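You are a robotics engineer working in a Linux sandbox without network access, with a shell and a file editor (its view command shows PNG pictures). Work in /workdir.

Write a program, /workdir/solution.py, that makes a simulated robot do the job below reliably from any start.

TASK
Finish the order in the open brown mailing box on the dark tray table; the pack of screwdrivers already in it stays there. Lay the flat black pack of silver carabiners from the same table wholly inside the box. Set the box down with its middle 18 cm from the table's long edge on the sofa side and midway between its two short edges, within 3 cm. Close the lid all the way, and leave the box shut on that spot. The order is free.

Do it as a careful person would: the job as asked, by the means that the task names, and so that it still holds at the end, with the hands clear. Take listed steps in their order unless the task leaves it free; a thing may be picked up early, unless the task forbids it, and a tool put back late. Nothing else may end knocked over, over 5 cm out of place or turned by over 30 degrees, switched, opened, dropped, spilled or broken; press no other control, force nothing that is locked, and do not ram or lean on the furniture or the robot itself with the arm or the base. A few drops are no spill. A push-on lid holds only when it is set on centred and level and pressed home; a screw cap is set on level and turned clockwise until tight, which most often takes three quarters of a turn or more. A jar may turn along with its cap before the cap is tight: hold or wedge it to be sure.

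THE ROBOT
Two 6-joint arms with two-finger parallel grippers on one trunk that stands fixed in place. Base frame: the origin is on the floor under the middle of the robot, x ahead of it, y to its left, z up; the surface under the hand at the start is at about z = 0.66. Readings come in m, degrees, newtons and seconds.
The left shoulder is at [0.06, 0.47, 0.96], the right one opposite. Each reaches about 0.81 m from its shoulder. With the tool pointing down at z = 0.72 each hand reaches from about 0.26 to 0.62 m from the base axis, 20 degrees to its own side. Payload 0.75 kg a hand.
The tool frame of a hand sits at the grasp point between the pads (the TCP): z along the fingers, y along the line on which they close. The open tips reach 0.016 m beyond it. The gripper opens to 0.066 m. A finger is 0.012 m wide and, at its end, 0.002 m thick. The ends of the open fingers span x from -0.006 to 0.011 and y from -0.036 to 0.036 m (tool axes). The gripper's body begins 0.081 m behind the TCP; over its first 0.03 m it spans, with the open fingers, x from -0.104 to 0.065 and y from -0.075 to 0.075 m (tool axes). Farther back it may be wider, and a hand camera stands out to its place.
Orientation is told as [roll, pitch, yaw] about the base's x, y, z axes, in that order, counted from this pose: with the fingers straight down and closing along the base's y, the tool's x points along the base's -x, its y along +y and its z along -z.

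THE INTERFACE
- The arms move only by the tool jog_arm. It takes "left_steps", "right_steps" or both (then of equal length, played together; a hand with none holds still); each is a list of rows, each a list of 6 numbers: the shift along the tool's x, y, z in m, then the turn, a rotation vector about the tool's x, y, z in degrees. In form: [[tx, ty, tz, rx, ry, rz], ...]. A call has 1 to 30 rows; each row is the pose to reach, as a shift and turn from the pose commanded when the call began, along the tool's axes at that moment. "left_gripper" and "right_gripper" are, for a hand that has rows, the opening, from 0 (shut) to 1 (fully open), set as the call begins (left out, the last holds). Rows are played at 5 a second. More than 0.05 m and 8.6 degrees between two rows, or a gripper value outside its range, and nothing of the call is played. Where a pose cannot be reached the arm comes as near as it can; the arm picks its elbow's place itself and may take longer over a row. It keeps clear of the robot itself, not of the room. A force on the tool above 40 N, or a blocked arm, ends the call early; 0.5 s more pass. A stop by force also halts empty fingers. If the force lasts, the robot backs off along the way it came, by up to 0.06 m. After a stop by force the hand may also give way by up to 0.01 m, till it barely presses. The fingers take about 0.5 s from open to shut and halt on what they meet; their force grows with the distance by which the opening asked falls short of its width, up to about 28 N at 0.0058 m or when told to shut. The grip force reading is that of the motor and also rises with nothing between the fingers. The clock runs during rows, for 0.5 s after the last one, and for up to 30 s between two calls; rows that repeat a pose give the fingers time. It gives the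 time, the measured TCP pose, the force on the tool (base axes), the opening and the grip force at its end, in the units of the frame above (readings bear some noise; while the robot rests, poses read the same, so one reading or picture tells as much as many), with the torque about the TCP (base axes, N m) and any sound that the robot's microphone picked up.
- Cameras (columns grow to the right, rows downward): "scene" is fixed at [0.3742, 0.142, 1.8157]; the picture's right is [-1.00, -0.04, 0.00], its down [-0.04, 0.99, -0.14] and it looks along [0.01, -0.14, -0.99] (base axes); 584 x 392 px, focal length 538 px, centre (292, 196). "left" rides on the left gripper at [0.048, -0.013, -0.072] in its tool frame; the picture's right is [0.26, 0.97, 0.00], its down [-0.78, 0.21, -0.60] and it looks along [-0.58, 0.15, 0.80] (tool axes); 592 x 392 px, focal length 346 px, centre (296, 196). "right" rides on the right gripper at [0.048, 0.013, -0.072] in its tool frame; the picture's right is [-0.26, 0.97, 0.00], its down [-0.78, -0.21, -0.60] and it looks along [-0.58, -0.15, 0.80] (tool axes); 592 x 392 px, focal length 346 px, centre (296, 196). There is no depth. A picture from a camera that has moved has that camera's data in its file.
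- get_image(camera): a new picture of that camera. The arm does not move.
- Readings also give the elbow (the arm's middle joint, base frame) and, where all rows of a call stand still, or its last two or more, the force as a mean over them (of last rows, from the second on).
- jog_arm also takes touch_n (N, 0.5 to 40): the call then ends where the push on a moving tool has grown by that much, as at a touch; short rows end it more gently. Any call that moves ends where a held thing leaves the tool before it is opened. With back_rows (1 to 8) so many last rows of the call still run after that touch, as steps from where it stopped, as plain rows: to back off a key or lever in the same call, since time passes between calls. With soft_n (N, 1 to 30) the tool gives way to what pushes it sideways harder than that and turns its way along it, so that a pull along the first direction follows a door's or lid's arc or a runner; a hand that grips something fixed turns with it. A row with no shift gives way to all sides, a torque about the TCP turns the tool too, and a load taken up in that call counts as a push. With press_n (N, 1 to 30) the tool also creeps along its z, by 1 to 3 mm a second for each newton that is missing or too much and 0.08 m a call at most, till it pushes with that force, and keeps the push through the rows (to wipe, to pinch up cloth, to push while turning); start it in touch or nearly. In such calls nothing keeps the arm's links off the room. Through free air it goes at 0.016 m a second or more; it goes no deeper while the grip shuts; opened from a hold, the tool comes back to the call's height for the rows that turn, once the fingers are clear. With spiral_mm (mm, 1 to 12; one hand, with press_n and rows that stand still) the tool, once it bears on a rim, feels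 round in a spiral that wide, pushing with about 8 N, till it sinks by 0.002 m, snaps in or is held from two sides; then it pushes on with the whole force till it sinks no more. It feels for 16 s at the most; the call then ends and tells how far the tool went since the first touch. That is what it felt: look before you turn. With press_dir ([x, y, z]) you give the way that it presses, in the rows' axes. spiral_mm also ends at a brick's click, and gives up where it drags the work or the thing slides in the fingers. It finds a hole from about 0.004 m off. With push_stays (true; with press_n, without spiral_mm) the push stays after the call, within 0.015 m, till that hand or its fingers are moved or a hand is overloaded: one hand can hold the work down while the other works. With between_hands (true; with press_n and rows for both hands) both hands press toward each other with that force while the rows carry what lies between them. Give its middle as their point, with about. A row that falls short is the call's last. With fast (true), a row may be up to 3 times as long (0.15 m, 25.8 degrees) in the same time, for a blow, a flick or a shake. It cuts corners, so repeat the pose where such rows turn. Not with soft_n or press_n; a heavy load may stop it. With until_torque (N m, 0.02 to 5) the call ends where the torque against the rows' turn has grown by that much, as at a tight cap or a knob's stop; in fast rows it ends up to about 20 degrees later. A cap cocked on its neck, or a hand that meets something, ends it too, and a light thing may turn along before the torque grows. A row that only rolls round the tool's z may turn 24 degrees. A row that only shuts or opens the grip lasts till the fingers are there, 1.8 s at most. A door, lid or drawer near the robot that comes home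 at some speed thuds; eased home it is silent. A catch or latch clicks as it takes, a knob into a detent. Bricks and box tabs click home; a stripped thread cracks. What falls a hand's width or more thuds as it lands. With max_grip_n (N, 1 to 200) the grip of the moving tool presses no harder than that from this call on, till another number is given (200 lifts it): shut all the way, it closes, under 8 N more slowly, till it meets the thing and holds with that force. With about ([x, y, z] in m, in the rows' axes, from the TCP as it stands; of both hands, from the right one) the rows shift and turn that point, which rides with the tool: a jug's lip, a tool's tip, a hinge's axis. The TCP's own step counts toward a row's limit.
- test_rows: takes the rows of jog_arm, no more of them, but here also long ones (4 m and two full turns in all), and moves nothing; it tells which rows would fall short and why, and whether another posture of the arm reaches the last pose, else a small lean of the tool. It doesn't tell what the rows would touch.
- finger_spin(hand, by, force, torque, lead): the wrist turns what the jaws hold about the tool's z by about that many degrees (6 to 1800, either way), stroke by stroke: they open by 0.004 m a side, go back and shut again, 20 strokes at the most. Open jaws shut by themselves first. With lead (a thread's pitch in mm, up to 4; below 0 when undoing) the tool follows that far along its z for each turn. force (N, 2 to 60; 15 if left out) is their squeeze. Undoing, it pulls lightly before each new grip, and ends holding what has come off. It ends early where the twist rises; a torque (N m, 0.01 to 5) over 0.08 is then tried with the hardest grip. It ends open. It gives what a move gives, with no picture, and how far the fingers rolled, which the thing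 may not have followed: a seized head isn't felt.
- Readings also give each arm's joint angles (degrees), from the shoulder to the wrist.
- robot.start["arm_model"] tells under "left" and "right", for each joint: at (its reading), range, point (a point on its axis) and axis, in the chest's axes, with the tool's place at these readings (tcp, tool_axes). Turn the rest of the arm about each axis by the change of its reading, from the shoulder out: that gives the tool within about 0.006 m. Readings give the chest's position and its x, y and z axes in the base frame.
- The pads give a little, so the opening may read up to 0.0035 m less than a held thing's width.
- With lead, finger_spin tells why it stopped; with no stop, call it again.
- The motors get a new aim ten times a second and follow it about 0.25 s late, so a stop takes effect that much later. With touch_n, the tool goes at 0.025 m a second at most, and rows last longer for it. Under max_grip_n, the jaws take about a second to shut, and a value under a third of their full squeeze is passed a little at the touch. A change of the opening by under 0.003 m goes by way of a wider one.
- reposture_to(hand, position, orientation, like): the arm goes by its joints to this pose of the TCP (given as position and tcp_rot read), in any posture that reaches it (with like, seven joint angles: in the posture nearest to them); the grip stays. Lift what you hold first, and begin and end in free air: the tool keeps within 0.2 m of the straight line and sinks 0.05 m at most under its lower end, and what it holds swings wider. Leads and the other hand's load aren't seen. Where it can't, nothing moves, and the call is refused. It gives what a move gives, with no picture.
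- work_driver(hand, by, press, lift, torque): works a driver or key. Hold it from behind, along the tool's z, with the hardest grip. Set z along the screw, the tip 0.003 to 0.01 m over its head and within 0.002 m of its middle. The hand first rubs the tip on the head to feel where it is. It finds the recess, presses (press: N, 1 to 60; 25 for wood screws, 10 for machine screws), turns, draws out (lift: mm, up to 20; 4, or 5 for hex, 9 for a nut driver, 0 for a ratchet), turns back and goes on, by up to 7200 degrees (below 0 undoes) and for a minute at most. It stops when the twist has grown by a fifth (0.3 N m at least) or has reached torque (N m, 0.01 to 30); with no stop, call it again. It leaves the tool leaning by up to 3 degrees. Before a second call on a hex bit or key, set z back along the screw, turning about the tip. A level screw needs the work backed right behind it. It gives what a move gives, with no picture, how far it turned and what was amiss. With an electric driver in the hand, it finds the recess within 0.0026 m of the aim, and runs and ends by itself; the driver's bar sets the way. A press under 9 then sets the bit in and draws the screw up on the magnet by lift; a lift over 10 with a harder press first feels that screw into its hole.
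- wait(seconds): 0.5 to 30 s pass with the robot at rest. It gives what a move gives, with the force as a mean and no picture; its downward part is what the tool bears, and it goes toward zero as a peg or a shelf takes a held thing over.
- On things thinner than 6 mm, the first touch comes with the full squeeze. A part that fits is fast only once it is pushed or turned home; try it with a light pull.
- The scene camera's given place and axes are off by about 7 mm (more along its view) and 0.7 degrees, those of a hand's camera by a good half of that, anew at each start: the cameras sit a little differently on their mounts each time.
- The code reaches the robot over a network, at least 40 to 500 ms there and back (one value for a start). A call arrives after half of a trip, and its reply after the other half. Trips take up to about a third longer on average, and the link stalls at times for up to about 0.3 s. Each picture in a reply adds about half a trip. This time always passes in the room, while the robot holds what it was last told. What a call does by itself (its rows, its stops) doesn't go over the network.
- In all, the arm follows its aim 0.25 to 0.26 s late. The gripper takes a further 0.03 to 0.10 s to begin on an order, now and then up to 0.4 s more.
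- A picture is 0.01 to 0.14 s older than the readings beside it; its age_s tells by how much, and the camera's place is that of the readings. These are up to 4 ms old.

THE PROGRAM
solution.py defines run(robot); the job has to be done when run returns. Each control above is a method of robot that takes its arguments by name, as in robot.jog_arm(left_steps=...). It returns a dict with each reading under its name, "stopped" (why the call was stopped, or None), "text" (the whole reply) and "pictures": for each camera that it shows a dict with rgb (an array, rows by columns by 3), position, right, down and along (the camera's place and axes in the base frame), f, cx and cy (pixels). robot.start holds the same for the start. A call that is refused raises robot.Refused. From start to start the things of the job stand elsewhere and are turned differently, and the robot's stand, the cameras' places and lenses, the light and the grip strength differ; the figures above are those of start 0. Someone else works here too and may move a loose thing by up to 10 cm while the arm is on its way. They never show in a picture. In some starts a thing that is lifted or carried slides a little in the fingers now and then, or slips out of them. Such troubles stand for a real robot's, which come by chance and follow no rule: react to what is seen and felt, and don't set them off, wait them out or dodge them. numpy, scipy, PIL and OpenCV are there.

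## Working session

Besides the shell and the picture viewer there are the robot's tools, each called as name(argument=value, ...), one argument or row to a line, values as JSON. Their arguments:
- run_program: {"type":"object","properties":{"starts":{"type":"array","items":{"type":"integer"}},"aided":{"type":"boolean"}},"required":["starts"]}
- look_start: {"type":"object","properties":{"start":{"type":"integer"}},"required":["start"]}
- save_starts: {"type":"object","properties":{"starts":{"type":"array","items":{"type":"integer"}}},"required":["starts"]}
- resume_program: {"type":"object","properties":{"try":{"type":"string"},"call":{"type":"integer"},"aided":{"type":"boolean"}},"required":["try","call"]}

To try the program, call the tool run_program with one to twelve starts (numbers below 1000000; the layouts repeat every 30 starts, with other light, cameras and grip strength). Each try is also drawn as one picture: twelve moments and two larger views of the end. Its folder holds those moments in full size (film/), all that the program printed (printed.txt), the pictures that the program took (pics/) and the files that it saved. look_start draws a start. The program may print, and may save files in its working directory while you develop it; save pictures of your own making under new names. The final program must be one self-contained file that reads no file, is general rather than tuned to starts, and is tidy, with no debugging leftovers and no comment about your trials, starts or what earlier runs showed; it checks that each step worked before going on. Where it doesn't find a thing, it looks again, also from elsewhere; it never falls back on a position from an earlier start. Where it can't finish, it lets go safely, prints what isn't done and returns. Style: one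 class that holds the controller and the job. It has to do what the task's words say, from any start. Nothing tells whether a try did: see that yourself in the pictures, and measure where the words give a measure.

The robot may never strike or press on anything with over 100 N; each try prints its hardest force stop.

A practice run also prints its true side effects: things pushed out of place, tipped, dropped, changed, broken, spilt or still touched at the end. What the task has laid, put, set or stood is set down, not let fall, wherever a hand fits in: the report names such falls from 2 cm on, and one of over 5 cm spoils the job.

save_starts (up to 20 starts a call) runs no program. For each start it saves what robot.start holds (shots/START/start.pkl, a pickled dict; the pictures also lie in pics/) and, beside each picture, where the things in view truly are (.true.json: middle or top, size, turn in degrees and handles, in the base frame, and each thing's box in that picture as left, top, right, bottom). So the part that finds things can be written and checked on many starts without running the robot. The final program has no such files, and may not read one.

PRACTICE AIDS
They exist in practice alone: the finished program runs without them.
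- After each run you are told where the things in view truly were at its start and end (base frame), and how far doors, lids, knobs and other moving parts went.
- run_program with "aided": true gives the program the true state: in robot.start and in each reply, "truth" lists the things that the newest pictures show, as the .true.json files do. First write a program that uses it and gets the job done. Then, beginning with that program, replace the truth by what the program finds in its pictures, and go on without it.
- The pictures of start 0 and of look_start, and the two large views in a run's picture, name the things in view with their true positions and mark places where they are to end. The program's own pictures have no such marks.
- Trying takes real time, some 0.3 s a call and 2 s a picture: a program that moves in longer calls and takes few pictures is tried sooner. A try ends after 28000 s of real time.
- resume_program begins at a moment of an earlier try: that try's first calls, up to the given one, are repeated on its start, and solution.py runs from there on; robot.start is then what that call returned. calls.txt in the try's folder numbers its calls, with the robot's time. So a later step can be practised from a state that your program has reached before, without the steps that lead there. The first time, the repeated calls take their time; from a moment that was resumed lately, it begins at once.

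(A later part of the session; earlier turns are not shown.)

```bash
cd /workdir/dev; cat src/b_vision.py
```

```text
# Table frame: middle of the top, x toward the sofa. Box frame: middle of the bottom, x toward the hinge.
TABLE_Z, TABLE_HALF, TABLE_THICKNESS = 0.66, (0.20, 0.30), 0.02
TABLE_OUTLINE = np.array([(x * side, y * side, 0) for side in (1, -1)
                          for x, y in ((0.11, -0.3), (0.2, -0.21), (0.2, 0.21), (0.11, 0.3))])
BOX_HALF, BOX_HEIGHT, WALL = (0.0925, 0.1725), 0.088, 0.004
LID_LENGTH, LID_FLAP, LID_OPEN = 0.19, 0.03, 100.0
SPOT_FROM_EDGE = 0.18
# Pack frame: middle of the card, y toward its header.
PACK_HALF = (0.081, 0.1095)
# Light rings on it (carabiners, welds): x, y and radius of one bend, y and radius of the other, width, height.
PACK_RINGS = np.array([(-46, 33.3, 15.7, -14.7, 8.3, 9.1, 6.9), (5, 39.6, 13.2, -0.6, 6.3, 7.8, 4.6),
                       (49.7, 40.5, 11.3, 8.2, 5.9, 6, 4.5), (-53.5, -55.1, 9.7, -80.9, 9.7, 6.6, 4.2),
                       (-9.8, -49.1, 11.3, -80.7, 11.3, 8.2, 4.9), (40.4, -37.2, 13.8, -79.2, 13.8, 9.8, 6.3),
                       (-18, 1, 4.4, 1, 4.4, 2, 3), (17.4, -19.4, 4.4, -19.4, 4.4, 2, 2.5)]) / 1000
# Light bars on it (border, stripes, price tag, nut of the big link): two ends, width, height.
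PACK_BARS = np.array([(-79.2, -100, -79.2, 100, 3.6, 1), (79.2, -100, 79.2, 100, 3.6, 1), (-72, 107.7, 72, 107.7, 3.6, 1),
                      (-72, -107.7, 72, -107.7, 3.6, 1), (-72, 79.6, 72, 79.6, 3.3, 1), (-72, -101.3, 72, -101.3, 4.8, 1),
                      (-66, 90.6, -45, 90.6, 10.2, 1), (25.9, -67, 25.9, -49, 10.5, 13)]) / 1000
PACK_WEIGHT = np.array([(0, -0.024, 0)])
# The blisters by which it can be slid: x, y and width.
HOOKS = ((0.005, 0.018, 0.031), (-0.046, 0.004, 0.036), (0.0497, 0.026, 0.027))
# Its end is pinched with the fingertips at this y; the hand is turned by TWIST to keep off the lid.
EDGE_Y, TWIST = 0.068, 12
# Its way into the box: y and height of its far end, slope and roll. One corner goes in first.
ENTRY = ((-0.130, 0.150, 28, 24), (-0.135, 0.085, 28, 24), (-0.148, 0.045, 30, 4), (-0.152, 0.008, 30, 0))
# The way of the lower fingertip from there, as it lets the near end down: y, height and lean.
LET_DOWN = ((0.040, 0.052, 45), (0.058, 0.042, 32), (0.088, 0.042, 27), (0.095, 0.13, 32))
# Places (x, y, turn) at the table's left end where the pack lies safely with its header out over the edge.
EDGE_SPOTS = ((-0.11, 0.257, 0), (-0.11, 0.257, -12), (-0.125, 0.226, 33))
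RUN_UP, MAX_RISK = 0.03, 12
# The plate that carries the arms, as lowest and highest corner in the base frame.
PLATFORM = np.array([(-0.3, -0.6, 0.773), (0.18, 0.6, 0.833)])
# Outlines of the open fingers as the right hand's camera sees them, in the tool frame.
FINGER_OUTLINES = np.array([[(17.3, -44.8, -20.3), (10.7, -28.9, 13.7), (0.5, -31.0, 17.5), (-12.1, -33.5, -27.2)],
                            [(-9.1, 33.8, -34.4), (3.5, 30.6, 8.4), (9.5, 32.6, 15.5), (15.8, 45.0, -14.6)]]) / 1000
# The gripper behind its fingers as balls (x, y, z, radius) in the tool frame.
HAND_BALLS = np.array([(x, y, -96, 16) for x in (-12, 12) for y in (-62, -31, 0, 31, 62)]
                      + [(-82, 0, -112, 33), (-40, 0, -112, 20), (52, 13, -78, 14), (52, -13, -78, 14),
                         (0, 0, -145, 35), (0, 0, -200, 40)]) / 1000


def corners(half, z=0.0):
    return np.array([(1, -1, 1), (1, 1, 1), (-1, 1, 1), (-1, -1, 1)]) * [*half, z]


def on_table(points):
    """How far points of the table frame lie inside its edge."""
    x, y = abs(points[..., 0]), abs(points[..., 1])
    return np.min([TABLE_HALF[0] - x, TABLE_HALF[1] - y, (TABLE_OUTLINE[2].sum() - x - y) / np.sqrt(2)], axis=0)


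def overlap(box, packs):
    """How far a pack in these poses has to move toward the robot to pass the box's front wall."""
    outline = corners(PACK_HALF)
    points = apply(inv(box) @ packs, np.vstack(np.linspace(outline, np.roll(outline, 1, 0), 15)))
    past = np.maximum(abs(points[..., 1]) - BOX_HALF[1] - 0.01, 0)
    return (points[..., 0] + BOX_HALF[0] + 0.014 - past).max(-1)


def edge_hold(hand, y=EDGE_Y, z=0.0, lean=90.0, twist=TWIST):
    """Tool pose with the fingers one above the other at the +y end of a pack."""
    side = SIDE[hand]
    return shift(-side * 0.018, y, z) @ fingertips(side * twist - 90, lean, side * 90)


def entry_poses(hand, box, stops=ENTRY):
    """Poses of a pack on its way into the box, with its +y end toward a hand."""
    return np.array([box @ turn(z=90 - 90 * SIDE[hand]) @ shift(0, y, z) @ turn(x=slope) @ turn(y=-SIDE[hand] * roll)
                     @ shift(y=PACK_HALF[1]) for y, z, slope, roll in stops])


def let_down_paths(hand, box):
    """Paths of the open hand that let the pack down and leave the box, rolled less or more toward the robot."""
    side = SIDE[hand]
    return np.array([[box @ turn(z=90 - 90 * side) @ shift(z=z) @ turn(y=-side * roll) @ edge_hold(hand, y, 0, lean)
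                      @ shift(y=-side * FULL_OPENING / 2) for y, z, lean in LET_DOWN] for roll in (0, 7, 14)])


def project(picture, points):
    seen = (points - picture['position']) @ np.array([picture['right'], picture['down'], picture['along']]).T
    return seen[..., :2] / np.maximum(seen[..., 2:], 1e-3) * picture['f'] + [picture['cx'] - 0.5, picture['cy'] - 0.5]


def sample(image, pixels):
    return cv2.remap(image, pixels.astype(np.float32), None, cv2.INTER_LINEAR, borderValue=np.nan)


def brightness(picture):
    return np.log(picture['rgb'].max(-1).astype(np.float32) + 20)


def lightness(picture):
    """Low for things as dark as the table, high for all others; thin highlights are left out."""
    image = cv2.morphologyEx(brightness(picture), cv2.MORPH_OPEN, np.ones((3, 3)))
    return 0.5 * np.tanh(3 * (image - np.percentile(image[~picture['hidden']], 75) + 0.6))


def brownness(picture):
    red, _, blue = cv2.split(picture['rgb'].astype(np.float32))
    return np.log(np.maximum(red - blue, 0) + 25)


def colourfulness(picture):
    """Low for the dark grey of the fingers."""
    rgb = cv2.GaussianBlur(picture['rgb'].astype(np.float32), (0, 0), 0.7)
    return 0.6 * np.log(np.maximum(np.ptp(rgb, axis=2), 8) + np.maximum(rgb.max(2) - 70, 0) + 12)


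def smooth(picture, image, sigma):
    """Blurred image, NaN where the robot is in the way."""
    return np.where(picture['hidden'], np.nan, cv2.GaussianBlur(image, (0, 0), max(0.5, sigma)))


def edge_pairs(outline, eye, gap, step):
    """Points to the left and to the right of an outline as it is seen from eye, as an array (2, n, 3)."""
    points, normals = [], []
    for a, b in zip(outline, outline[1:]):
        count = max(4, int(norm(b - a) / step))
        points.append(a + (b - a) * (np.arange(count)[:, None] + 0.5) / count)
        normals.append(unit(np.cross(eye - points[-1], b - a)))
    return np.vstack(points) + np.vstack(normals) * np.array([gap, -gap])[:, None, None]


def silhouette(outline, height, sides, eye, gap):
    """Points just inside and just outside the silhouette of some sides of an upright prism."""
    pairs = []
    for side in sides:
        ends = np.roll(outline, -side, 0)[:2]
        turned_away = np.cross(ends[1] - ends[0], eye - ends[0])[2] > 0
        pairs.append(edge_pairs(ends + [0, 0, height * turned_away], eye, gap, 0.006))
    return np.hstack(pairs)


def platform_marks(eye, gap):
    """Pairs of a light and a dark point that show the platform. The other *_marks do so for their things."""
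    low, high = PLATFORM
    outline = np.where(corners((1, 1)) > 0, high, low)
    return silhouette(outline, high[2] - low[2], [0], eye, gap)[::-1]


def table_marks(eye, gap):
    return silhouette(TABLE_OUTLINE - [0, 0, TABLE_THICKNESS], TABLE_THICKNESS, range(8), eye, gap)[::-1]


def box_marks(eye, gap):
    return silhouette(corners(BOX_HALF), BOX_HEIGHT, range(1, 4), eye, gap)


def shut_box_marks(eye, gap):
    return silhouette(corners(BOX_HALF), BOX_HEIGHT + WALL, range(4), eye, gap)


def pack_marks(eye, gap):
    strokes = []
    for x, y1, r1, y2, r2, width, z in PACK_RINGS:
        angle = np.linspace(0, 2 * np.pi, 121)
        upper = np.sin(angle) * (y1 - y2) >= r2 - r1 - 1e-9
        radius = np.where(upper, r1, r2)
        ring = np.c_[x + radius * np.cos(angle), np.where(upper, y1, y2) + radius * np.sin(angle), z + 0 * angle]
        length = np.r_[0, np.cumsum(norm(np.diff(ring, axis=0), axis=1))]
        ring = np.transpose([np.interp(np.arange(0, length[-1], 0.003), length, column) for column in ring.T])
        strokes.append((ring, unit(np.cross(np.roll(ring, -1, 0) - np.roll(ring, 1, 0), eye - ring)), width))
    for x1, y1, x2, y2, width, z in PACK_BARS:
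        bar = np.linspace((x1, y1, z), (x2, y2, z), int(np.hypot(x2 - x1, y2 - y1) / 0.005) + 2)
        strokes.append((bar, unit(np.array([y1 - y2, x2 - x1, 0])), width))
    return np.hstack([[points + side * normal * max(width / 2 - gap, 0), points + side * normal * (width / 2 + gap)]
                      for points, normal, width in strokes for side in (1, -1)])


def search(score, start, spread, rounds=12, count=240):
    """The vector with the best score near a start, by repeated sampling around the best ones so far."""
    random = np.random.default_rng(0)
    mean = best = start
    scatter = np.diag(np.square(spread))
    for _ in range(rounds):
        tries = np.vstack([best, mean, random.multivariate_normal(mean, scatter, count)])
        top = tries[np.argsort(-score(tries))[:count // 8]]
        scatter = 0.35 * scatter + 0.65 * (top - mean).T @ (top - mean) / len(top)
        best, mean = top[0], top.mean(0)
    return best


def fit(picture, image, marks, pose, spread, gaps=(0.005, 0.003, 0.0015)):
    """Move a pose (spread: m along and degrees about its axes) until its marks match the image.

    Returns the pose, the mean contrast of the marks in view (1 at best) and the share of them in view.
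    """
    def moved(offsets):
        offsets = offsets * spread
        steps = np.tile(np.eye(4), (len(offsets), 1, 1))
        steps[:, :3, 3], steps[:, :3, :3] = offsets[:, :3], Rot.from_rotvec(offsets[:, 3:], degrees=True).as_matrix()
        return pose @ steps

    def contrast(offsets):
        light, dark = np.hsplit(sample(blurred, project(picture, apply(moved(offsets), np.vstack(pairs)))), 2)
        return np.tanh(2 * (light - dark))

    def score(offsets):
        return np.nansum(contrast(offsets), 1) - 0.1 * np.square(offsets).sum(1)

    offset, pixel = np.zeros((1, 6)), norm(picture['position'] - place(pose)) / picture['f']
    for stage, gap in enumerate(np.maximum(gaps, pixel)):
        blurred = smooth(picture, image, 0.45 * gap / pixel)
        pairs = marks(apply(inv(moved(offset)[0]), picture['position'])[0], gap)
        offset = search(score, offset[0], np.repeat([0.35, 0.55], 3) ** stage)[None]
    values = contrast(offset)
    seen = np.isfinite(values)
    return moved(offset)[0], np.nansum(values) / max(seen.sum(), 1), seen.mean()


def find(picture, image, marks, plane, reach, yaws, cell, spread):
    """Up to three fits, the best first, of a thing that lies in the xy plane of a pose and within reach of it."""
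    eye = apply(inv(plane), picture['position'])[0]
    rim, cells = int(norm(marks(eye, 2 * cell), axis=2).max() * 1.15 / cell) + 3, int(reach / cell)
    x, y = np.meshgrid(*[np.arange(-cells - rim, cells + rim + 1) * cell] * 2)
    blurred = smooth(picture, image, 0.35 * cell * picture['f'] / norm(eye))
    view = sample(blurred, project(picture, apply(plane, np.dstack([x, y, 0 * x]))))
    seen = np.isfinite(view).astype(np.float32)
    near, wide = (cv2.GaussianBlur(np.nan_to_num(view), (0, 0), s) / (cv2.GaussianBlur(seen, (0, 0), s) + 1e-4)
                  for s in (0.9, 3.5))
    view = np.tanh(3 * (near - wide)) * seen
    matches = []
    for angle in yaws:
        pattern = np.zeros((2 * rim + 1,) * 2, np.float32)
        for points, sign in zip(apply(turn(z=angle), marks(apply(turn(z=-angle), eye)[0], 1.5 * cell)), (1, -1)):
            points = eye + (points - eye) * eye[2] / (eye[2] - points[:, 2:])
            column, row = np.clip(np.round(points[:, :2].T / cell).astype(int) + rim, 0, 2 * rim)
            np.add.at(pattern, (row, column), sign)
        _, value, _, at = cv2.minMaxLoc(cv2.matchTemplate(view, cv2.GaussianBlur(pattern, (0, 0), 0.7), cv2.TM_CCORR))
        matches.append((value, plane @ shift(*(np.array(at) - cells) * cell) @ turn(z=angle)))
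    poses = []
    for _, pose in sorted(matches, key=lambda match: -match[0]):
        if len(poses) < 3 and all((np.array(apart(pose, other)) > [0.02, 13]).any() for other in poses):
            poses.append(pose)
    return ranked(fit(picture, image, marks, pose, spread, np.array([2.2, 1.1, 0.5]) * cell) for pose in poses)


def ranked(fits):
    return sorted(fits, key=lambda item: -item[1] * item[2])


def hide(picture, points):
    """The picture with the convex shape of some points left out."""
    hull = cv2.convexHull(project(picture, points).astype(np.int32))
    return dict(picture, hidden=cv2.fillConvexPoly(picture['hidden'].astype(np.uint8), hull, 1) > 0)


def lid_pose(box, angle):
    """Frame in the middle of the hinge; the lid reaches along its -x and has its outside toward +z."""
    return box @ shift(BOX_HALF[0], 0, BOX_HEIGHT) @ turn(y=angle)


def find_table_and_box(picture):
    """Fits of the table and of the open box on it."""
    light, pairs = lightness(picture), []
    for box in find(picture, (brownness(picture) + light) / 2, box_marks, shift(0.45, 0, TABLE_Z), 0.55,
                    range(-66, 67, 3), 0.005, (0.008, 0.008, 0.004, 0, 0, 2)):
        body = [apply(box[0], corners(np.add(BOX_HALF, 0.008), z)) for z in (0, BOX_HEIGHT)]
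        lid_edge = apply(lid_pose(box[0], LID_OPEN) @ shift(-LID_LENGTH), corners((0.01, BOX_HALF[1] + 0.008), 0.01))
        table = find(hide(picture, np.vstack([*body, lid_edge])), light, table_marks, box[0], 0.22, range(-45, 46, 3),
                     0.005, (0.008, 0.008, 0.008, 0, 0, 2))[0]
        pairs.append((table, box))
    return max(pairs, key=lambda pair: pair[0][1] + pair[1][1])
```

```bash
cd /workdir/dev; cat src/c_motion.py; cat src/spy.py
```

```text
Unfinished = RuntimeError


class Packer:
    def __init__(self, robot):
        self.robot = robot
        self.state = robot.start
        chest = np.array(self.state['chest position'])
        self.shoulder = {h: chest + self.state['arm_model'][h]['point'][1] for h in HANDS}
        self.command = {h: self.tool(h) for h in HANDS}
        self.lag = {h: JOINT_LAG.copy() for h in HANDS}
        self.mount = {camera: np.zeros(3) for camera in (*HANDS, 'scene')}
        self.table = self.box = self.pack = None
        self.lid_open = True

    def tool(self, hand):
        pose = shift(*self.state[hand + '_position'])
        pose[:3, :3] = Rot.from_euler('xyz', self.state[hand + '_tcp_rot'], degrees=True).as_matrix()
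        return pose @ DOWN

    def joints(self, hand, tools):
        """Joint angles (n, 6) for a stack of tool poses."""
        wrist = place(tools) - WRIST * tools[:, :3, 2] - self.shoulder[hand]
        span = norm(wrist, axis=1)
        bend = np.arccos(np.clip((span**2 - UPPER_ARM**2 - FOREARM**2) / (2 * UPPER_ARM * FOREARM), -1, 0.99))
        heading = np.arctan2(wrist[:, 1], wrist[:, 0])
        pitch = -np.arcsin(wrist[:, 2] / span) - np.arctan2(FOREARM * np.sin(bend), UPPER_ARM + FOREARM * np.cos(bend))
        forearm = Rot.from_euler('ZY', np.c_[heading, pitch + bend])
        rest = forearm.inv() * Rot.from_matrix(tools[:, :3, :3]) * FLANGE.inv()
        return np.c_[heading, pitch, bend, rest.as_euler('XYX')]

    def tools(self, hand, joints):
        """Tool poses for a stack of joint angles."""
        upper = Rot.from_euler('ZY', joints[:, :2])
        forearm = upper * Rot.from_euler('Y', joints[:, 2:3])
        gripper = forearm * Rot.from_euler('XYX', joints[:, 3:]) * FLANGE
        poses = np.tile(np.eye(4), (len(joints), 1, 1))
        poses[:, :3, :3] = gripper.as_matrix()
        poses[:, :3, 3] = (self.shoulder[hand] + upper.apply([UPPER_ARM, 0, 0])
                           + forearm.apply([FOREARM, 0, 0]) + gripper.apply([0, 0, WRIST]))
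        return poses

    def swing(self, hand, poses, step=0.03, angle=7.0):
        """Poses through the given ones, without the first, with the joints turning evenly between them."""
        joints, out = self.joints(hand, np.array(poses)), []
        for a, b in zip(joints, joints[1:]):
            count = 1
            while True:
                part = self.tools(hand, np.linspace(a, b, count + 1))
                excess = (np.array([apart(p, q) for p, q in zip(part, part[1:])]) / [step, angle]).max()
                if excess <= 1:
                    break
                count = int(count * excess) + 1
            out += list(part[1:])
        return np.array(out)

    def play(self, hand, commands, **options):
        """Send poses as rows. False if the robot stopped or fell short."""
        for first in range(0, len(commands), 30):
            part = np.array(commands[first:first + 30])
            steps = inv(self.command[hand]) @ part
            rows = np.c_[place(steps), Rot.from_matrix(steps[:, :3, :3]).as_rotvec(degrees=True)]
            self.state = self.robot.jog_arm(**{hand + '_steps': rows.tolist()}, **options)
            if self.state['stopped'] or 'out of reach' in self.state['text']:
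                self.command[hand] = self.tool(hand)
                return False
            self.command[hand] = part[-1]
        return True

    def follow(self, hand, path, free=True, **options):
        """Lead the tool along a path, each joint commanded ahead by its lag. Free moves update the lag."""
        poses = np.array([self.tool(hand), *path])
        joints = self.joints(hand, poses)
        load = np.ones_like(joints)
        load[:, 1] = 0.2 + norm((place(poses) - self.shoulder[hand])[:, :2], axis=1) / 0.7
        lag = joints[0] - self.joints(hand, self.command[hand][None])[0]
        aims = []
        for before, after, scale in zip(joints, joints[1:], load[1:]):
            turning = np.minimum(abs(after - before) / np.radians(0.06), 1)
            lag = lag + turning * (np.where(after > before, *self.lag[hand][::-1]) * scale - lag)
            aims.append(after - lag)
        commands = self.swing(hand, [self.command[hand], *self.tools(hand, np.array(aims + aims[-1:]))], 0.048, 8.3)
        if not self.play(hand, commands, **options):
            return False
        if free:
            reached = self.joints(hand, self.tool(hand)[None])[0]
            way = np.sign(joints[-1] - joints[-2])
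            for j in np.flatnonzero((turning == 1) & (way * (reached - joints[max(0, len(joints) - 4)]) > -0.001)):
                self.lag[hand][int(way[j] > 0), j] = np.clip((reached[j] - aims[-1][j]) / load[-1, j], -0.03, 0.06)
        return True

    def take_up(self, hand):
        """Bring a hand to its rest by an absolute move, so that its commanded pose is known from then on."""
        self.state = self.robot.reposture_to(hand=hand, position=place(REST[hand]).tolist(), orientation=[0, 0, 0],
                                             like=self.state[hand + '_joint angles'])
        self.command[hand] = self.tool(hand) if self.state['stopped'] else REST[hand]

    def grip(self, hand, opening):
        self.play(hand, [self.command[hand]] * 3, **{hand + '_gripper': opening / FULL_OPENING})
        return self.state[hand + '_opening']

    def settle(self, hand, goal, tolerance=0.0015, step=0.012):
        for _ in range(3):
            if not self.follow(hand, line([self.tool(hand), goal], step, 4)):
                return False
            if apart(self.tool(hand), goal)[0] < tolerance:
                break
        return True

    def hand_balls(self, opening):
        """The whole gripper as balls in the tool frame."""
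        fingers = [(0.004, side * (opening / 2 + out), z, radius) for side in (1, -1)
                   for out, z, radius in ((0.002, 0.011, 0.005), (0.005, -0.012, 0.009), (0.008, -0.035, 0.012),
                                          (0.014, -0.06, 0.018))]
        return np.vstack([fingers, HAND_BALLS])

    def arm_balls(self, hand):
        """The arm and its gripper where they are now, as balls in the base frame."""
        balls = self.hand_balls(self.state[hand + '_opening'])
        balls[:, :3] = apply(self.tool(hand), balls[:, :3])
        elbow = self.state[hand + '_elbow']
        links = np.vstack([np.linspace(self.shoulder[hand], elbow, 10), np.linspace(elbow, balls[-1, :3], 10)])
        return np.vstack([balls, np.c_[links, np.full(len(links), 0.04)]])

    def look(self, camera):
        """A new picture, with the pixels marked that show the robot itself."""
        return self.annotate(camera, self.robot.get_image(camera=camera)['pictures'][camera])

    def annotate(self, camera, picture):
        picture = {key: np.array(value) for key, value in picture.items()}
        hidden = np.zeros(picture['rgb'].shape[:2], np.uint8)
        if camera == 'scene':
            picture['position'] = picture['position'] + self.mount[camera]
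            (x1, y1, _), (x2, y2, z) = PLATFORM
            shapes = [np.array([(x1, y1, z), (x1, y2, z), (x2 + 0.005, y2, z), (x2 + 0.005, y1, z)])]
            balls = np.vstack([self.arm_balls(hand) for hand in HANDS])
            sizes = (balls[:, 3] + 0.018) * picture['f'] / ((balls[:, :3] - picture['position']) @ picture['along'])
            for (column, row), size in zip(project(picture, balls[:, :3]), sizes):
                cv2.circle(hidden, (int(column), int(row)), int(size), 1, -1)
        else:
            tool = self.tool(camera)
            picture['position'] = picture['position'] + tool[:3, :3] @ self.mount[camera]
            finger = np.array([(-3, -3, 18), (11, -3, 18), (11, 5, 18), (-3, 5, 18),
                               (-16, -1, -55), (22, -1, -55), (24, 26, -55), (-16, 26, -55)]) / 1000
            finger[:, 1] += self.state[camera + '_opening'] / 2
            shapes = [apply(tool, finger * [1, side, 1]) for side in (1, -1)]
        for shape in shapes:
            cv2.fillConvexPoly(hidden, cv2.convexHull(project(picture, shape).astype(np.int32)), 1)
        return dict(picture, hidden=hidden > 0)

    def calibrate(self, hand):
        """Find from the outlines of the open fingers how far the hand's camera sits off its given place."""
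        outlines = FINGER_OUTLINES if hand == 'right' else FINGER_OUTLINES[:, ::-1] * [1, -1, 1]
        tool, picture = self.tool(hand), dict(self.look(hand), hidden=False)
        image = np.maximum(colourfulness(picture), colourfulness(self.robot.start['pictures'][hand]))

        def marks(eye, gap):
            return np.hstack([edge_pairs(outline, eye, gap, 0.001) for outline in outlines])

        pose, score, _ = ranked(fit(picture, image, marks, shift(*picture['along'] * depth) @ tool, [0.003] * 3 + [0] * 3,
                                    (0.002, 0.0006)) for depth in np.linspace(-0.014, 0.014, 5))[0]
        if score > 0.4:
            self.mount[hand] = self.mount[hand] - place(inv(tool) @ pose)
        self.note('mount', self.mount[hand], score)


import pickle,time,traceback
np.set_printoptions(precision=4,suppress=True,linewidth=200)
class Spy:
    """development wrapper: logs calls, pictures and truth"""
    def __init__(s,r):
        s.r=r;s.start=r.start;s.Refused=r.Refused;s.log=[];s.pics=[];s.truth={};s.last=r.start;s.n=0;s.tag='';s.upd(r.start)
    def upd(s,r):
        for t in (r.get('truth') or []):
            if isinstance(t,dict): s.truth[t['name']]=t
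    def jog_arm(s,**k):
        r=s.r.jog_arm(**k);s.n+=1;s.upd(r);s.last=r
        extra=[l for l in r['text'].split('\n') if l and not l.startswith(('left_','right_','chest','t:')) and 'joints allow' not in l and 'stops so far' not in l]
        if extra:print('  TEXT',s.n,extra)
        return r
    def reposture_to(s,**k):
        s.n+=1;r=s.r.reposture_to(**k);s.last=r;h=k['hand'];print('  repost',r['t'],r['stopped'],r[h+'_position'],r[h+'_tcp_rot']);return r
    def wait(s,**k):
        s.n+=1;r=s.r.wait(**k);s.last=r;return r
    def get_image(s,camera):
        r=s.r.get_image(camera=camera);s.n+=1;s.upd(r)
        s.pics.append(dict(n=s.n,cam=camera,tag=s.tag,truth=dict(s.truth),seen=[t['name'] for t in r.get('truth') or []],state={k:v for k,v in s.last.items() if k.startswith(('left','right'))}))
        return r
    def pose(s,name):
        t=s.truth[name]
        if name=='mailing box':return shift(*t['centre'][:2],.66)@turn(z=t['yaw']+90)
        if name=='tray table':return shift(*t['top'])@turn(z=t['yaw']+90)
        return shift(*t['centre'][:2],t['centre'][2]-.007)@turn(z=t['yaw'])
    def tp(s,tag='',keys=('carab','mailing')):
        if not s.truth:return
        B=s.pose('mailing box');P=inv(B)@s.pose('carabiner pack');t=s.truth['carabiner pack']
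        print('TRUE',s.n,tag,'pack in box',(place(P)*1000).round(),'y%.0f'%yaw(P),'t',t['tilt'],((np.array(t['foot_top_z'])-.66)*1000).round(),'box',place(B)[:2],'%.0f'%yaw(B),'lid',s.truth['mailing box lid']['now'])
class Dev(Packer):
    def follow(s,hand,path,*a,**k):
        t0=s.tool(hand);c0=s.command[hand];r=super().follow(hand,path,*a,**k);t=s.tool(hand);L=s.state
        s.robot.log.append((hand,s.joints(hand,np.array([t0,c0,t,s.command[hand]])),s.joints(hand,np.array(path)),r,a,k))
        print(f"  #{s.robot.n} t{L['t']:.0f} {hand} to",place(path[-1]).round(3),'err mm',((place(t)-place(path[-1]))*1000).round(1),'%.1f deg'%apart(t,path[-1])[1],'F',L[hand+'_wrist_force'],'op',L[hand+'_opening'],'' if r else 'STOP')
        return r
    def note(s,tag,*a):
        r=s.robot
        def f(x):
            if isinstance(x,np.ndarray) and x.shape==(4,4): return '[%.3f %.3f %.3f y%.0f t%.0f]'%(*place(x),yaw(x),tilt(x))
            if isinstance(x,(float,np.floating)): return '%.3f'%x
            return str(x)
        e=''
        name={'box':'mailing box','pack':'carabiner pack','sight':'carabiner pack'}.get(tag)
        if name in r.truth:
            L=shift(*place(inv(a[0])@s.tool(a[-1]))) if tag=='sight' and a[-1]!='scene' else np.eye(4);t=r.pose(name)
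            e='ERR %s yaw %.1f'%((place(a[0]@L-t@L)*1000).round(0),yaw(inv(t)@a[0]))
        if r.pics and name:r.pics[-1].setdefault('fits',[]).append((tag,a))
        print('*',r.n,tag,*map(f,a),e)
    def look(s,c):
        p=super().look(c);s.robot.pics[-1].update(mount=dict(s.mount),box=s.box,pack=s.pack,table=s.table);return p
    def peek(s,h,tag):
        if not s.robot.truth:return
        s.robot.tag=tag
        s.look('scene')
        if tag in('above',):s.look(h)
        s.robot.tp(tag,('carab','mailing'));s.robot.tag=''
def run(robot):
    spy=Spy(robot)
    try:experiment(spy)
    except Exception:print(traceback.format_exc())
    finally:
        pickle.dump((spy.log,spy.pics),open('log.pkl','wb'));print('\n'*3000)
```

```bash
cd /workdir/dev; cat src/d_plan.py
```

```text
    def obstacles(self, box):
        """Blocks (pose, half sizes) that the hands keep clear of."""
        (x, y), z = BOX_HALF, BOX_HEIGHT / 2
        blocks = [(shift(*PLATFORM.mean(0)), np.ptp(PLATFORM, axis=0) / 2 + 0.01)]
        if not self.lid_open:
            return blocks + [(box @ shift(z=z), (x, y, z + WALL))]
        lid = lid_pose(box, LID_OPEN)
        return blocks + [(lid @ shift(-LID_LENGTH / 2), (LID_LENGTH / 2, y, WALL)),
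                         (lid @ shift(-LID_LENGTH, 0, -LID_FLAP / 2), (WALL, y, LID_FLAP / 2)),
                         *[(box @ shift(side * (x - WALL / 2), 0, z), (0, y, z)) for side in (1, -1)],
                         *[(box @ shift(0, side * (y - WALL / 2), z), (x, WALL, z)) for side in (1, -1)]]

    def risk(self, hand, tools, box=None, opening=FULL_OPENING, spare=0.0):
        """For each tool pose: near 0 with room to spare, 1 close to a joint limit or a thing, more beyond."""
        joints = np.degrees(self.joints(hand, tools.reshape(-1, 4, 4)))
        room = 0.0015 * np.minimum(joints - JOINT_LIMITS[0], JOINT_LIMITS[1] - joints).min(1)
        total = tightness(room).reshape(tools.shape[:-2])
        balls = self.hand_balls(opening)
        for pose, half in self.obstacles(self.box if box is None else box):
            beyond = abs(apply(inv(pose) @ tools, balls[:, :3])) - half
            distance = norm(np.maximum(beyond, 0), axis=-1) + np.minimum(beyond.max(-1), 0)
            total = total + tightness((distance - balls[:, 3]).min(-1) - spare)
        return total

    def travel(self, hand, goal):
        """Go to a pose by the safest of some ways through free air."""
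        start, opening = self.tool(hand), self.state[hand + '_opening']
        paths = [self.swing(hand, [start, shift(z=rise) @ start, shift(z=drop) @ goal, goal])
                 for rise, drop in product((0, 0.05, 0.1, 0.18), repeat=2)]
        path = min(paths, key=lambda p: (self.risk(hand, p, opening=opening, spare=0.015) + 0.02).sum())
        return self.follow(hand, path)

    def pick_risk(self, hand, pack):
        return self.risk(hand, np.array([pack @ edge_hold(hand, z=z, lean=68) for z in (0, 0.06, 0.12)])).max()

    def plan_pick(self):
        """The hand that is to take the pack, and the place at the table's edge from which it takes it."""
        plans = []
        for hand, (x, y, angle) in product(HANDS, EDGE_SPOTS):
            spot = self.table @ shift(x, SIDE[hand] * y) @ turn(z=90 + SIDE[hand] * (angle - 90))
            distance, swing = apart(self.pack, spot)
            plans.append((self.pick_risk(hand, spot) + distance + (swing + 1.5 * abs(angle)) / 100, hand, spot))
        return min(plans, key=lambda plan: plan[0])[1:]

    def route(self, goal):
        """Poses along which the pack slides to a goal, clear of the box. It makes a wide turn first."""
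        stops = [self.pack, goal]
        if apart(*stops)[1] > 35:
            x, y, _ = place(inv(self.table) @ self.pack)
            stops.insert(1, shift(*place(self.table @ shift(x, np.clip(y, -0.15, 0.15)))) @ turn(z=yaw(goal)))
        poses = line(stops, 0.01, 3)
        poses[:, :3, 3] -= np.maximum(overlap(self.box, poses), 0)[:, None] * self.box[:3, 0]
        return line([self.pack, *poses], 0.014, 4)

    def plan_drag(self, route):
        """Hand, hold and blister width that take the pack farthest along a route, and the part they cover."""
        plans = []
        for (x, y, width), hand, heading, lean in product(HOOKS, HANDS, (-90, 90), (0, 10, 20, 30)):
            hold = shift(x, y) @ fingertips(heading, lean)
            risks = self.risk(hand, np.array([shift(z=0.03) @ self.pack, self.pack, *route]) @ hold, opening=0.045)
            count = np.cumprod(risks[2:] < max(2, risks[1])).sum()
            tipping = tightness(on_table(place(inv(self.table) @ self.pack @ shift(x, y))) - 0.015)
            cost = (risks[:count + 2].max() + tipping + (lean / 40) ** 2 + 8 * abs(x)
                    + (count < len(route)) + len(route) / (count + 0.01))
            plans.append((cost, hand, hold, width, route[:count]))
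        cost, *plan = min(plans, key=lambda plan: plan[0])
        self.note('drag', cost, plan[0], plan[1], len(plan[3]), len(route))
        if not len(plan[3]) or cost > 4 * MAX_RISK:
            raise Unfinished('the carabiner pack is out of reach')
        return plan

    def plan_laying(self, hand):
        """The cost of laying the pack in with a hand, and how far the box should first be slid along x and y."""
        held = entry_poses(hand, self.box, ENTRY[::3]) @ edge_hold(hand)
        empty = let_down_paths(hand, self.box)
        now, plans = place(inv(self.table) @ self.box), []
        for move in product((0.02, 0, -0.02, -0.03, -0.04, -0.06), np.arange(-8, 9) * 0.02):
            if any(move) and ((abs(now[:2] + move) > np.maximum(abs(now[:2]), (0.145, 0.17))).any()
                              or overlap(self.box @ shift(*move), self.pack) > 0.005):
                continue
            steps = [self.box @ shift(*move) @ shift(y=error) @ inv(self.box) for error in (-0.02, 0.02)]
            cost = max(self.risk(hand, step @ held, step @ self.box, 0).max()
                       + self.risk(hand, step @ empty, step @ self.box).max(1).min() for step in steps)
            plans.append((cost + 0.5 * np.count_nonzero(move) + 3 * norm(move), move))
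        return min(plans)

    def meeting(self, giver, taker):
        """A pose above the table at which both hands can hold the pack."""
        poses = np.array([shift(*place(self.table @ shift(x, y, 0.2))) @ turn(z=90 - 90 * SIDE[giver] + angle)
                          for x, y, angle in product((-0.14, -0.11, -0.08), np.linspace(-0.2, 0.2, 11), (-15, 0, 15))])
        holds = [(giver, edge_hold(giver)), *[(taker, turn(z=180) @ edge_hold(taker, y)) for y in (EDGE_Y, 0.145)]]
        costs = sum(self.risk(hand, poses @ hold, spare=0.01) for hand, hold in holds)
        return poses[(costs - 5 * on_table(place(inv(self.table) @ poses))).argmin()]

    def plan_shove(self, axis, distance):
        """Cost, hand and start pose from which the open fingertips can push a wall of the box along an axis."""
        frame = shift(*place(self.box)) @ turn(z=yaw(self.table) + 90 * axis + 180 * (distance < 0))
        move = shift(*frame[:3, 0] * abs(distance))
        walls = [(-BOX_HALF[axis], 0.04)] + [(BOX_HALF[axis] - WALL, 0.025)] * self.lid_open
        plans = []
        for (wall, depth), hand, heading, lean in product(walls, HANDS, (0, 180), (0, 10, 20, 30)):
            overhang = depth * np.tan(np.radians(lean)) * (heading == 180)
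            start = frame @ shift(wall - RUN_UP - 0.008 - overhang, 0, BOX_HEIGHT - depth) @ fingertips(heading, lean)
            poses = np.array([start, shift(z=depth + 0.03) @ start])
            cost = sum(self.risk(hand, step @ poses, step @ self.box, FULL_OPENING).sum() for step in (np.eye(4), move))
            plans.append((cost + (lean / 50) ** 2, hand, start))
        return min(plans, key=lambda plan: plan[0])

    def plan_lid(self):
        """Cost, hand and path on which the shut fingertips reach behind the open lid and tip it over."""
        plans = []
        for hand, offset, lean, twist, roll in product(HANDS, (0, 0.07, 0.13), (0, 25, 45, 65), (0, 15, 30), (0, 180)):
            side = SIDE[hand]
            path = np.array([lid_pose(self.box, angle) @ shift(0.035 - LID_LENGTH, side * offset, gap) @ turn(y=-angle)
                             @ fingertips(side * (twist - 90), lean, roll)
                             for angle, gap in ((LID_OPEN, 0.042), (LID_OPEN, 0.042), (85, 0.01), (70, 0.006), (55, 0.006))])
            path[0] = path[0] @ shift(z=-0.08)
            cost = self.risk(hand, path[:2], opening=0, spare=0.012).sum()
            plans.append((cost + (twist / 40) ** 2 + (lean / 120) ** 2, hand, path))
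        return min(plans, key=lambda plan: plan[0])
```

```bash
cd /workdir/dev; cat src/e_job.py
```

```text
    def realign(self, offset):
        """Shift the scene camera, and with it all that it has shown, to where the arms find things."""
        self.mount['scene'] = self.mount['scene'] + offset
        self.table, self.box = shift(*offset) @ self.table, shift(*offset) @ self.box

    def find_table(self):
        picture = self.look('scene')
        table, box = find_table_and_box(picture)
        if table[1] < 0.45 or box[1] < 0.45:
            return False
        rise = table[0][2, 3] - box[0][2, 3]
        self.table, self.box = table[0], shift(z=rise) @ box[0]
        view = place(self.table) - picture['position']
        self.realign(view * (TABLE_Z - self.table[2, 3]) / view[2])
        picture = dict(picture, position=picture['position'] + self.mount['scene'], hidden=False)
        platform, score, _ = fit(picture, brownness(picture), platform_marks, np.eye(4), (0.015, 0, 0, 0, 0, 1),
                                 (0.015, 0.006, 0.002))
        self.note('platform', place(platform), score, self.mount['scene'])
        if score > 0.15 and abs(platform[0, 3]) < 0.045:
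            self.realign(np.array([-0.005 - platform[0, 3], 0, 0]))
        return True

    def find_box(self, picture):
        marks = box_marks if self.lid_open else shut_box_marks
        image, spread = brownness(picture), (0.008, 0.008, 0, 0, 0, 2)
        fits = [fit(picture, image, marks, self.box, spread, (0.008, 0.004, 0.002)),
                *find(picture, image, marks, self.box, 0.16, range(-30, 31, 3), 0.003, spread)]
        pose, score, share = ranked(fits)[0]
        self.note('box', pose, score, share)
        if score > 0.45 and share > 0.3:
            self.box = pose
            return True
        return False

    def find_pack(self, picture):
        """Look for the pack flat on the table, and at any slant in, on or against the box."""
        image, yaws = brightness(picture), range(0, 360, 4)
        lying = find(picture, image, pack_marks, self.table, 0.33, yaws, 0.002, (0.005, 0.005, 0, 0, 0, 2))[0]
        if lying[1] < 0.45 or overlap(self.box, lying[0]) > 0.02:
            spread = (0.005, 0.005, 0.015, 9, 9, 2)
            slanting = ranked([fit(picture, image, pack_marks, lying[0], spread),
                               *find(picture, image, pack_marks, self.box @ shift(z=0.04), 0.2, yaws, 0.002, spread)])[0]
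            if overlap(self.box, slanting[0]) > 0.02 and slanting[1] > lying[1] or slanting[1] > lying[1] + 0.1:
                lying = slanting
        pose, score, share = lying
        self.note('pack', pose, score, share)
        if score > 0.3 and share > 0.4:
            self.pack = pose
            return True
        return False

    def sight_pack(self, camera, expected):
        """The pack's pose as a camera sees it near an expected one, or None."""
        picture = self.look(camera)
        image = brightness(picture)
        spread = (0.005, 0.005, 0.001, 3, 3, 2.5) if camera == 'scene' else (0.005, 0.005, 0.006, 2.5, 2.5, 2.5)
        fits = [fit(picture, image, pack_marks, expected, spread, (0.004, 0.002, 0.001))]
        if fits[0][1] < 0.42:
            fits += find(picture, image, pack_marks, expected, 0.05, range(-20, 21, 4), 0.002, spread)
        pose, score, share = ranked(fits)[0]
        self.note('sight', pose, score, share, camera)
        return pose if score > 0.27 and share > 0.2 else None

    def park(self):
        for hand in HANDS:
            if apart(self.tool(hand), REST[hand])[0] > 0.05:
                self.travel(hand, REST[hand])
                self.take_up(hand)

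    def go(self, hand, poses, step=0.012, **options):
        """Lead the tool along straight lines through some poses."""
        return self.follow(hand, line([self.tool(hand), *poses], step, 350 * step), **options)

    def straddle(self, hand, hold):
        """Guided by the hand's camera, set the open fingertips on the card astride a blister."""
        views = np.array([shift(z=0.1) @ self.pack @ hold @ shift(back) for back in (0.07, 0.04, 0)])
        self.travel(hand, views[(self.risk(hand, views) + [0, 0.3, 0.6]).argmin()])
        seen = self.pack
        for height in (0.03, 0.01):
            seen = self.sight_pack(hand, seen)
            if seen is None or (np.array(apart(seen @ hold, self.pack @ hold)) > [0.04, 15]).any():
                return False
            self.settle(hand, seen @ shift(z=height) @ hold, 0.002)
        self.note('offset', place(seen @ hold - self.pack @ hold))
        self.go(hand, [seen @ shift(z=-0.004) @ hold], 0.003, free=False, touch_n=8)
        return True

    def drag_pack(self, hand, hold, width, route):
        opening = width + 0.015
        self.grip(hand, opening)
        if self.straddle(hand, hold):
            if abs(self.grip(hand, 0) - width) < 0.007:
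                self.follow(hand, shift(z=0.001) @ route @ inv(self.pack) @ self.tool(hand), free=False)
            self.grip(hand, opening)
            self.go(hand, [shift(z=0.04) @ self.tool(hand)])

    def holding(self, hand):
        return 0.0005 < self.state[hand + '_opening'] < 0.017

    def pick_up(self, hand):
        """Reach under the header where it stands out over the table's edge, raise it and pinch it."""
        self.grip(hand, FULL_OPENING)
        self.travel(hand, self.pack @ edge_hold(hand, 0.13, 0.1, 50, 2))
        seen = self.sight_pack(hand, self.pack)
        hold = edge_hold(hand)
        if seen is None or apart(seen @ hold, self.pack @ hold)[0] > 0.045:
            return False
        self.note('offset', place(seen @ hold - self.pack @ hold))
        pack = shift(*place(seen @ hold - self.pack @ hold)) @ self.pack
        before, under, raised, pinched = (pack @ edge_hold(hand, y, z, 69) for y, z in (
            (0.14, 0.004), (EDGE_Y - 0.002, 0.004), (EDGE_Y - 0.005, 0.03), (EDGE_Y - 0.008, 0.06)))
        if (self.go(hand, [shift(z=0.07) @ before, before, under], 0.016)
                and self.go(hand, [raised], 0.005, free=False, touch_n=25)):
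            self.go(hand, [pinched], 0.007, free=False, **{hand + '_gripper': 0})
            self.peek('scene', 'pinched')
            if self.holding(hand):
                return True
        self.go(hand, [under], 0.007, free=False, **{hand + '_gripper': 1})
        self.go(hand, [before, shift(z=0.1) @ before])
        return False

    def lift(self, hand):
        """Raise the pack until its far end is above the box's rim, clear of the platform."""
        raised = shift(z=0.14) @ self.tool(hand)
        outline = apply(self.pack, corners(PACK_HALF))
        away = max(0, PLATFORM[1, 0] + 0.04 - outline[:, 0].min())
        return self.go(hand, [shift(z=-0.05) @ raised, shift(away) @ raised], 0.02)

    def lay_in(self, hand, flip):
        """Align the held pack over the box by the scene camera, stand its far end in it and let the near end down."""
        hold, aim = edge_hold(hand), self.box
        far_end = shift(y=-PACK_HALF[1])
        wanted = entry_poses(hand, self.box)[0]
        aligned = False
        for _ in range(5):
            if not self.go(hand, [entry_poses(hand, aim)[0] @ hold], 0.02):
                break
            seen = self.sight_pack('scene', wanted @ flip)
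            if seen is None:
                break
            seen, goal = flat(seen @ flip @ far_end), flat(wanted @ far_end)
            aim = goal @ inv(seen) @ flat(self.tool(hand) @ inv(hold) @ far_end) @ inv(goal) @ self.box
            self.note('aim', inv(goal) @ seen, inv(self.box) @ aim)
            self.robot.tp('aim')
            aligned = (np.array(apart(seen, goal)) < [0.012, 4]).all()
            if aligned:
                break
        if not aligned:
            return False
        path = entry_poses(hand, aim) @ hold
        self.go(hand, path[:3], 0.008)
        self.peek('scene', 'in')
        self.go(hand, path[3:], 0.005, free=False, touch_n=12)
        self.peek('scene', 'down')
        self.grip(hand, FULL_OPENING)
        self.peek('scene', 'open')
        paths = let_down_paths(hand, self.box)
        offset = shift(*place(path[-1] - entry_poses(hand, self.box)[-1] @ hold))
        path = offset @ paths[self.risk(hand, paths).max(1).argmin()]
        self.go(hand, path[:2], 0.007, free=False)
        self.peek('scene', 'low')
        self.go(hand, path[2:3], 0.007, free=False)
        self.peek('scene', 'off')
        self.go(hand, path[3:])
        return True

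    def hand_over(self, giver, taker):
        """The other hand pinches the foot of the held pack, and the first one lets go."""
        meeting = self.meeting(giver, taker)
        if not self.go(giver, [meeting @ edge_hold(giver)], 0.02):
            return False
        self.grip(taker, FULL_OPENING)
        self.travel(taker, meeting @ FLIP @ edge_hold(taker, 0.14, 0.1, 50, 2))
        seen = self.sight_pack(taker, meeting)
        if seen is None:
            return False
        before, around = (seen @ FLIP @ edge_hold(taker, y, 0.006) for y in (0.145, EDGE_Y))
        if not (self.go(taker, [shift(z=0.05) @ before, before, around], 0.016) and 0.005 < self.grip(taker, 0) < 0.017):
            self.grip(taker, FULL_OPENING)
            self.go(taker, [before])
            return False
        self.grip(giver, FULL_OPENING)
        self.go(giver, [self.tool(giver) @ shift(z=-0.08)])
        self.travel(giver, REST[giver])
        return True

    def carry_pack(self, picker, layer):
        if self.pick_up(picker) and self.lift(picker):
            if picker == layer:
                self.lay_in(layer, np.eye(4))
            elif self.hand_over(picker, layer):
                self.lay_in(layer, FLIP)
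        if self.holding(picker) or self.holding(layer):
            raise Unfinished('still holding')

    def next_step(self):
        """Take the next step toward getting the pack from the table into the box."""
        picker, spot = self.plan_pick()
        tip = place(inv(self.table) @ self.pack @ edge_hold(picker) @ shift(z=TIP))
        self.note('step', picker, inv(self.table) @ spot, inv(self.table) @ self.pack, on_table(tip))
        if on_table(tip) > -0.013 or apart(self.pack, spot)[1] > 15 or self.pick_risk(picker, self.pack) > MAX_RISK:
            route = self.route(spot)
            lack = 0.035 - on_table(apply(inv(self.table) @ route[len(route) // 4:], PACK_WEIGHT)).min()
            room = 0.145 - (inv(self.table) @ self.box)[0, 3]
            if lack > 0 and room > 0.012:
                return self.shove(0, min(lack + 0.015, room))
            return self.drag_pack(*self.plan_drag(route))
        (cost, move), layer = self.plan_laying(picker), picker
        if cost > MAX_RISK:
            layer = HANDS[picker == HANDS[0]]
            cost, move = self.plan_laying(layer)
        self.note('lay', cost, layer, move)
        if cost > MAX_RISK:
            raise Unfinished('the inside of the box is out of reach')
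        if any(move):
            axis = np.flatnonzero(move)[0]
            return self.shove(axis, move[axis])
        return self.carry_pack(picker, layer)

    def shove(self, axis, distance):
        """Slide the box along one of its axes."""
        cost, hand, start = self.plan_shove(axis, distance)
        if cost > 4 * MAX_RISK:
            raise Unfinished('the box is out of reach')
        way = self.box[:3, axis] * np.sign(distance)
        end = shift(*way * (abs(distance) + RUN_UP)) @ start
        self.grip(hand, FULL_OPENING)
        if self.travel(hand, shift(z=0.06) @ start) and self.settle(hand, start, 0.004):
            self.follow(hand, line([start, end], 0.007), free=False)
            back = shift(*-way * 0.012) @ self.tool(hand)
            self.follow(hand, line([self.tool(hand), back, shift(z=0.06) @ back]))
            self.box = shift(*way * abs(distance)) @ self.box

    def is_packed(self):
        outline = apply(inv(self.box) @ self.pack, corners(PACK_HALF))
        return (abs(outline[:, :2]) < np.add(BOX_HALF, 0.008)).all() and outline[:, 2].max() < BOX_HEIGHT

    def survey(self):
        self.park()
        picture = self.look('scene')
        if not self.find_box(picture):
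            raise Unfinished('the box was not found')
        return picture

    def fill_box(self):
        for _ in range(12):
            if not self.find_pack(self.survey()):
                raise Unfinished('the pack was not found')
            if self.is_packed():
                return
            self.next_step()
        raise Unfinished('the pack did not go into the box')

    def move_box(self, spot, tolerance):
        """Slide the box to a spot in the table frame."""
        for _ in range(8):
            error = place(inv(self.box) @ self.table @ spot)[:2]
            self.note('error', error)
            if norm(error) < tolerance:
                return
            axis = abs(error).argmax()
            self.shove(axis, error[axis])
            self.survey()
        raise Unfinished('the box did not get to its spot')

    def close_lid(self):
        cost, hand, path = self.plan_lid()
        self.note('lid', cost, hand)
        self.grip(hand, 0)
        self.travel(hand, path[0])
        self.settle(hand, path[1], 0.005)
        self.follow(hand, line(path[1:], 0.008), free=False)
        self.follow(hand, line([self.tool(hand), self.tool(hand) @ shift(z=-0.06)]))
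        self.lid_open = False
        self.survey()
        for x in (0.07, -0.075):
            self.note('press', self.press(x))
            self.peek('scene', 'pressed')

    def press(self, x):
        """Press on the lid with shut fingertips, and give the height above the table at which it stands firm."""
        spot = self.box @ shift(x, 0, BOX_HEIGHT + WALL)
        poses = [(hand, spot @ fingertips(heading, lean), lean)
                 for hand, heading, lean in product(HANDS, range(-135, 136, 45), (0, 12, 24, 36))]
        hand, pose, _ = min(poses, key=lambda p: self.risk(p[0], shift(z=0.03) @ p[1], opening=0) + (p[2] / 50) ** 2
                            + apart(p[1], self.tool(p[0]))[0])
        self.grip(hand, 0)
        self.travel(hand, shift(z=0.05) @ pose)
        self.settle(hand, shift(z=0.028) @ pose, 0.003)
        self.follow(hand, line([self.tool(hand), shift(z=-0.014) @ pose], 0.002), free=False, touch_n=12)
        height = (self.tool(hand) @ shift(0.003, 0, TIP))[2, 3] - TABLE_Z
        self.follow(hand, line([self.tool(hand), shift(z=0.05) @ pose]))
        return height

    def run(self):
        for hand in HANDS:
            self.follow(hand, self.swing(hand, [self.tool(hand), REST[hand]]), free=False)
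            self.take_up(hand)
            self.calibrate(hand)
        if not self.find_table():
            raise Unfinished('the table was not found')
        self.fill_box()
        spot = shift(TABLE_HALF[0] - SPOT_FROM_EDGE)
        aside = next(spot @ shift(y=y) for y in sorted(np.linspace(-0.1, 0.1, 21), key=abs)
                     if apply(self.table @ spot @ shift(y=y), corners(BOX_HALF))[:, 0].min() > PLATFORM[1, 0] + 0.025)
        self.move_box(aside, 0.012)
        self.close_lid()
        self.survey()
        self.move_box(spot, 0.014)
```

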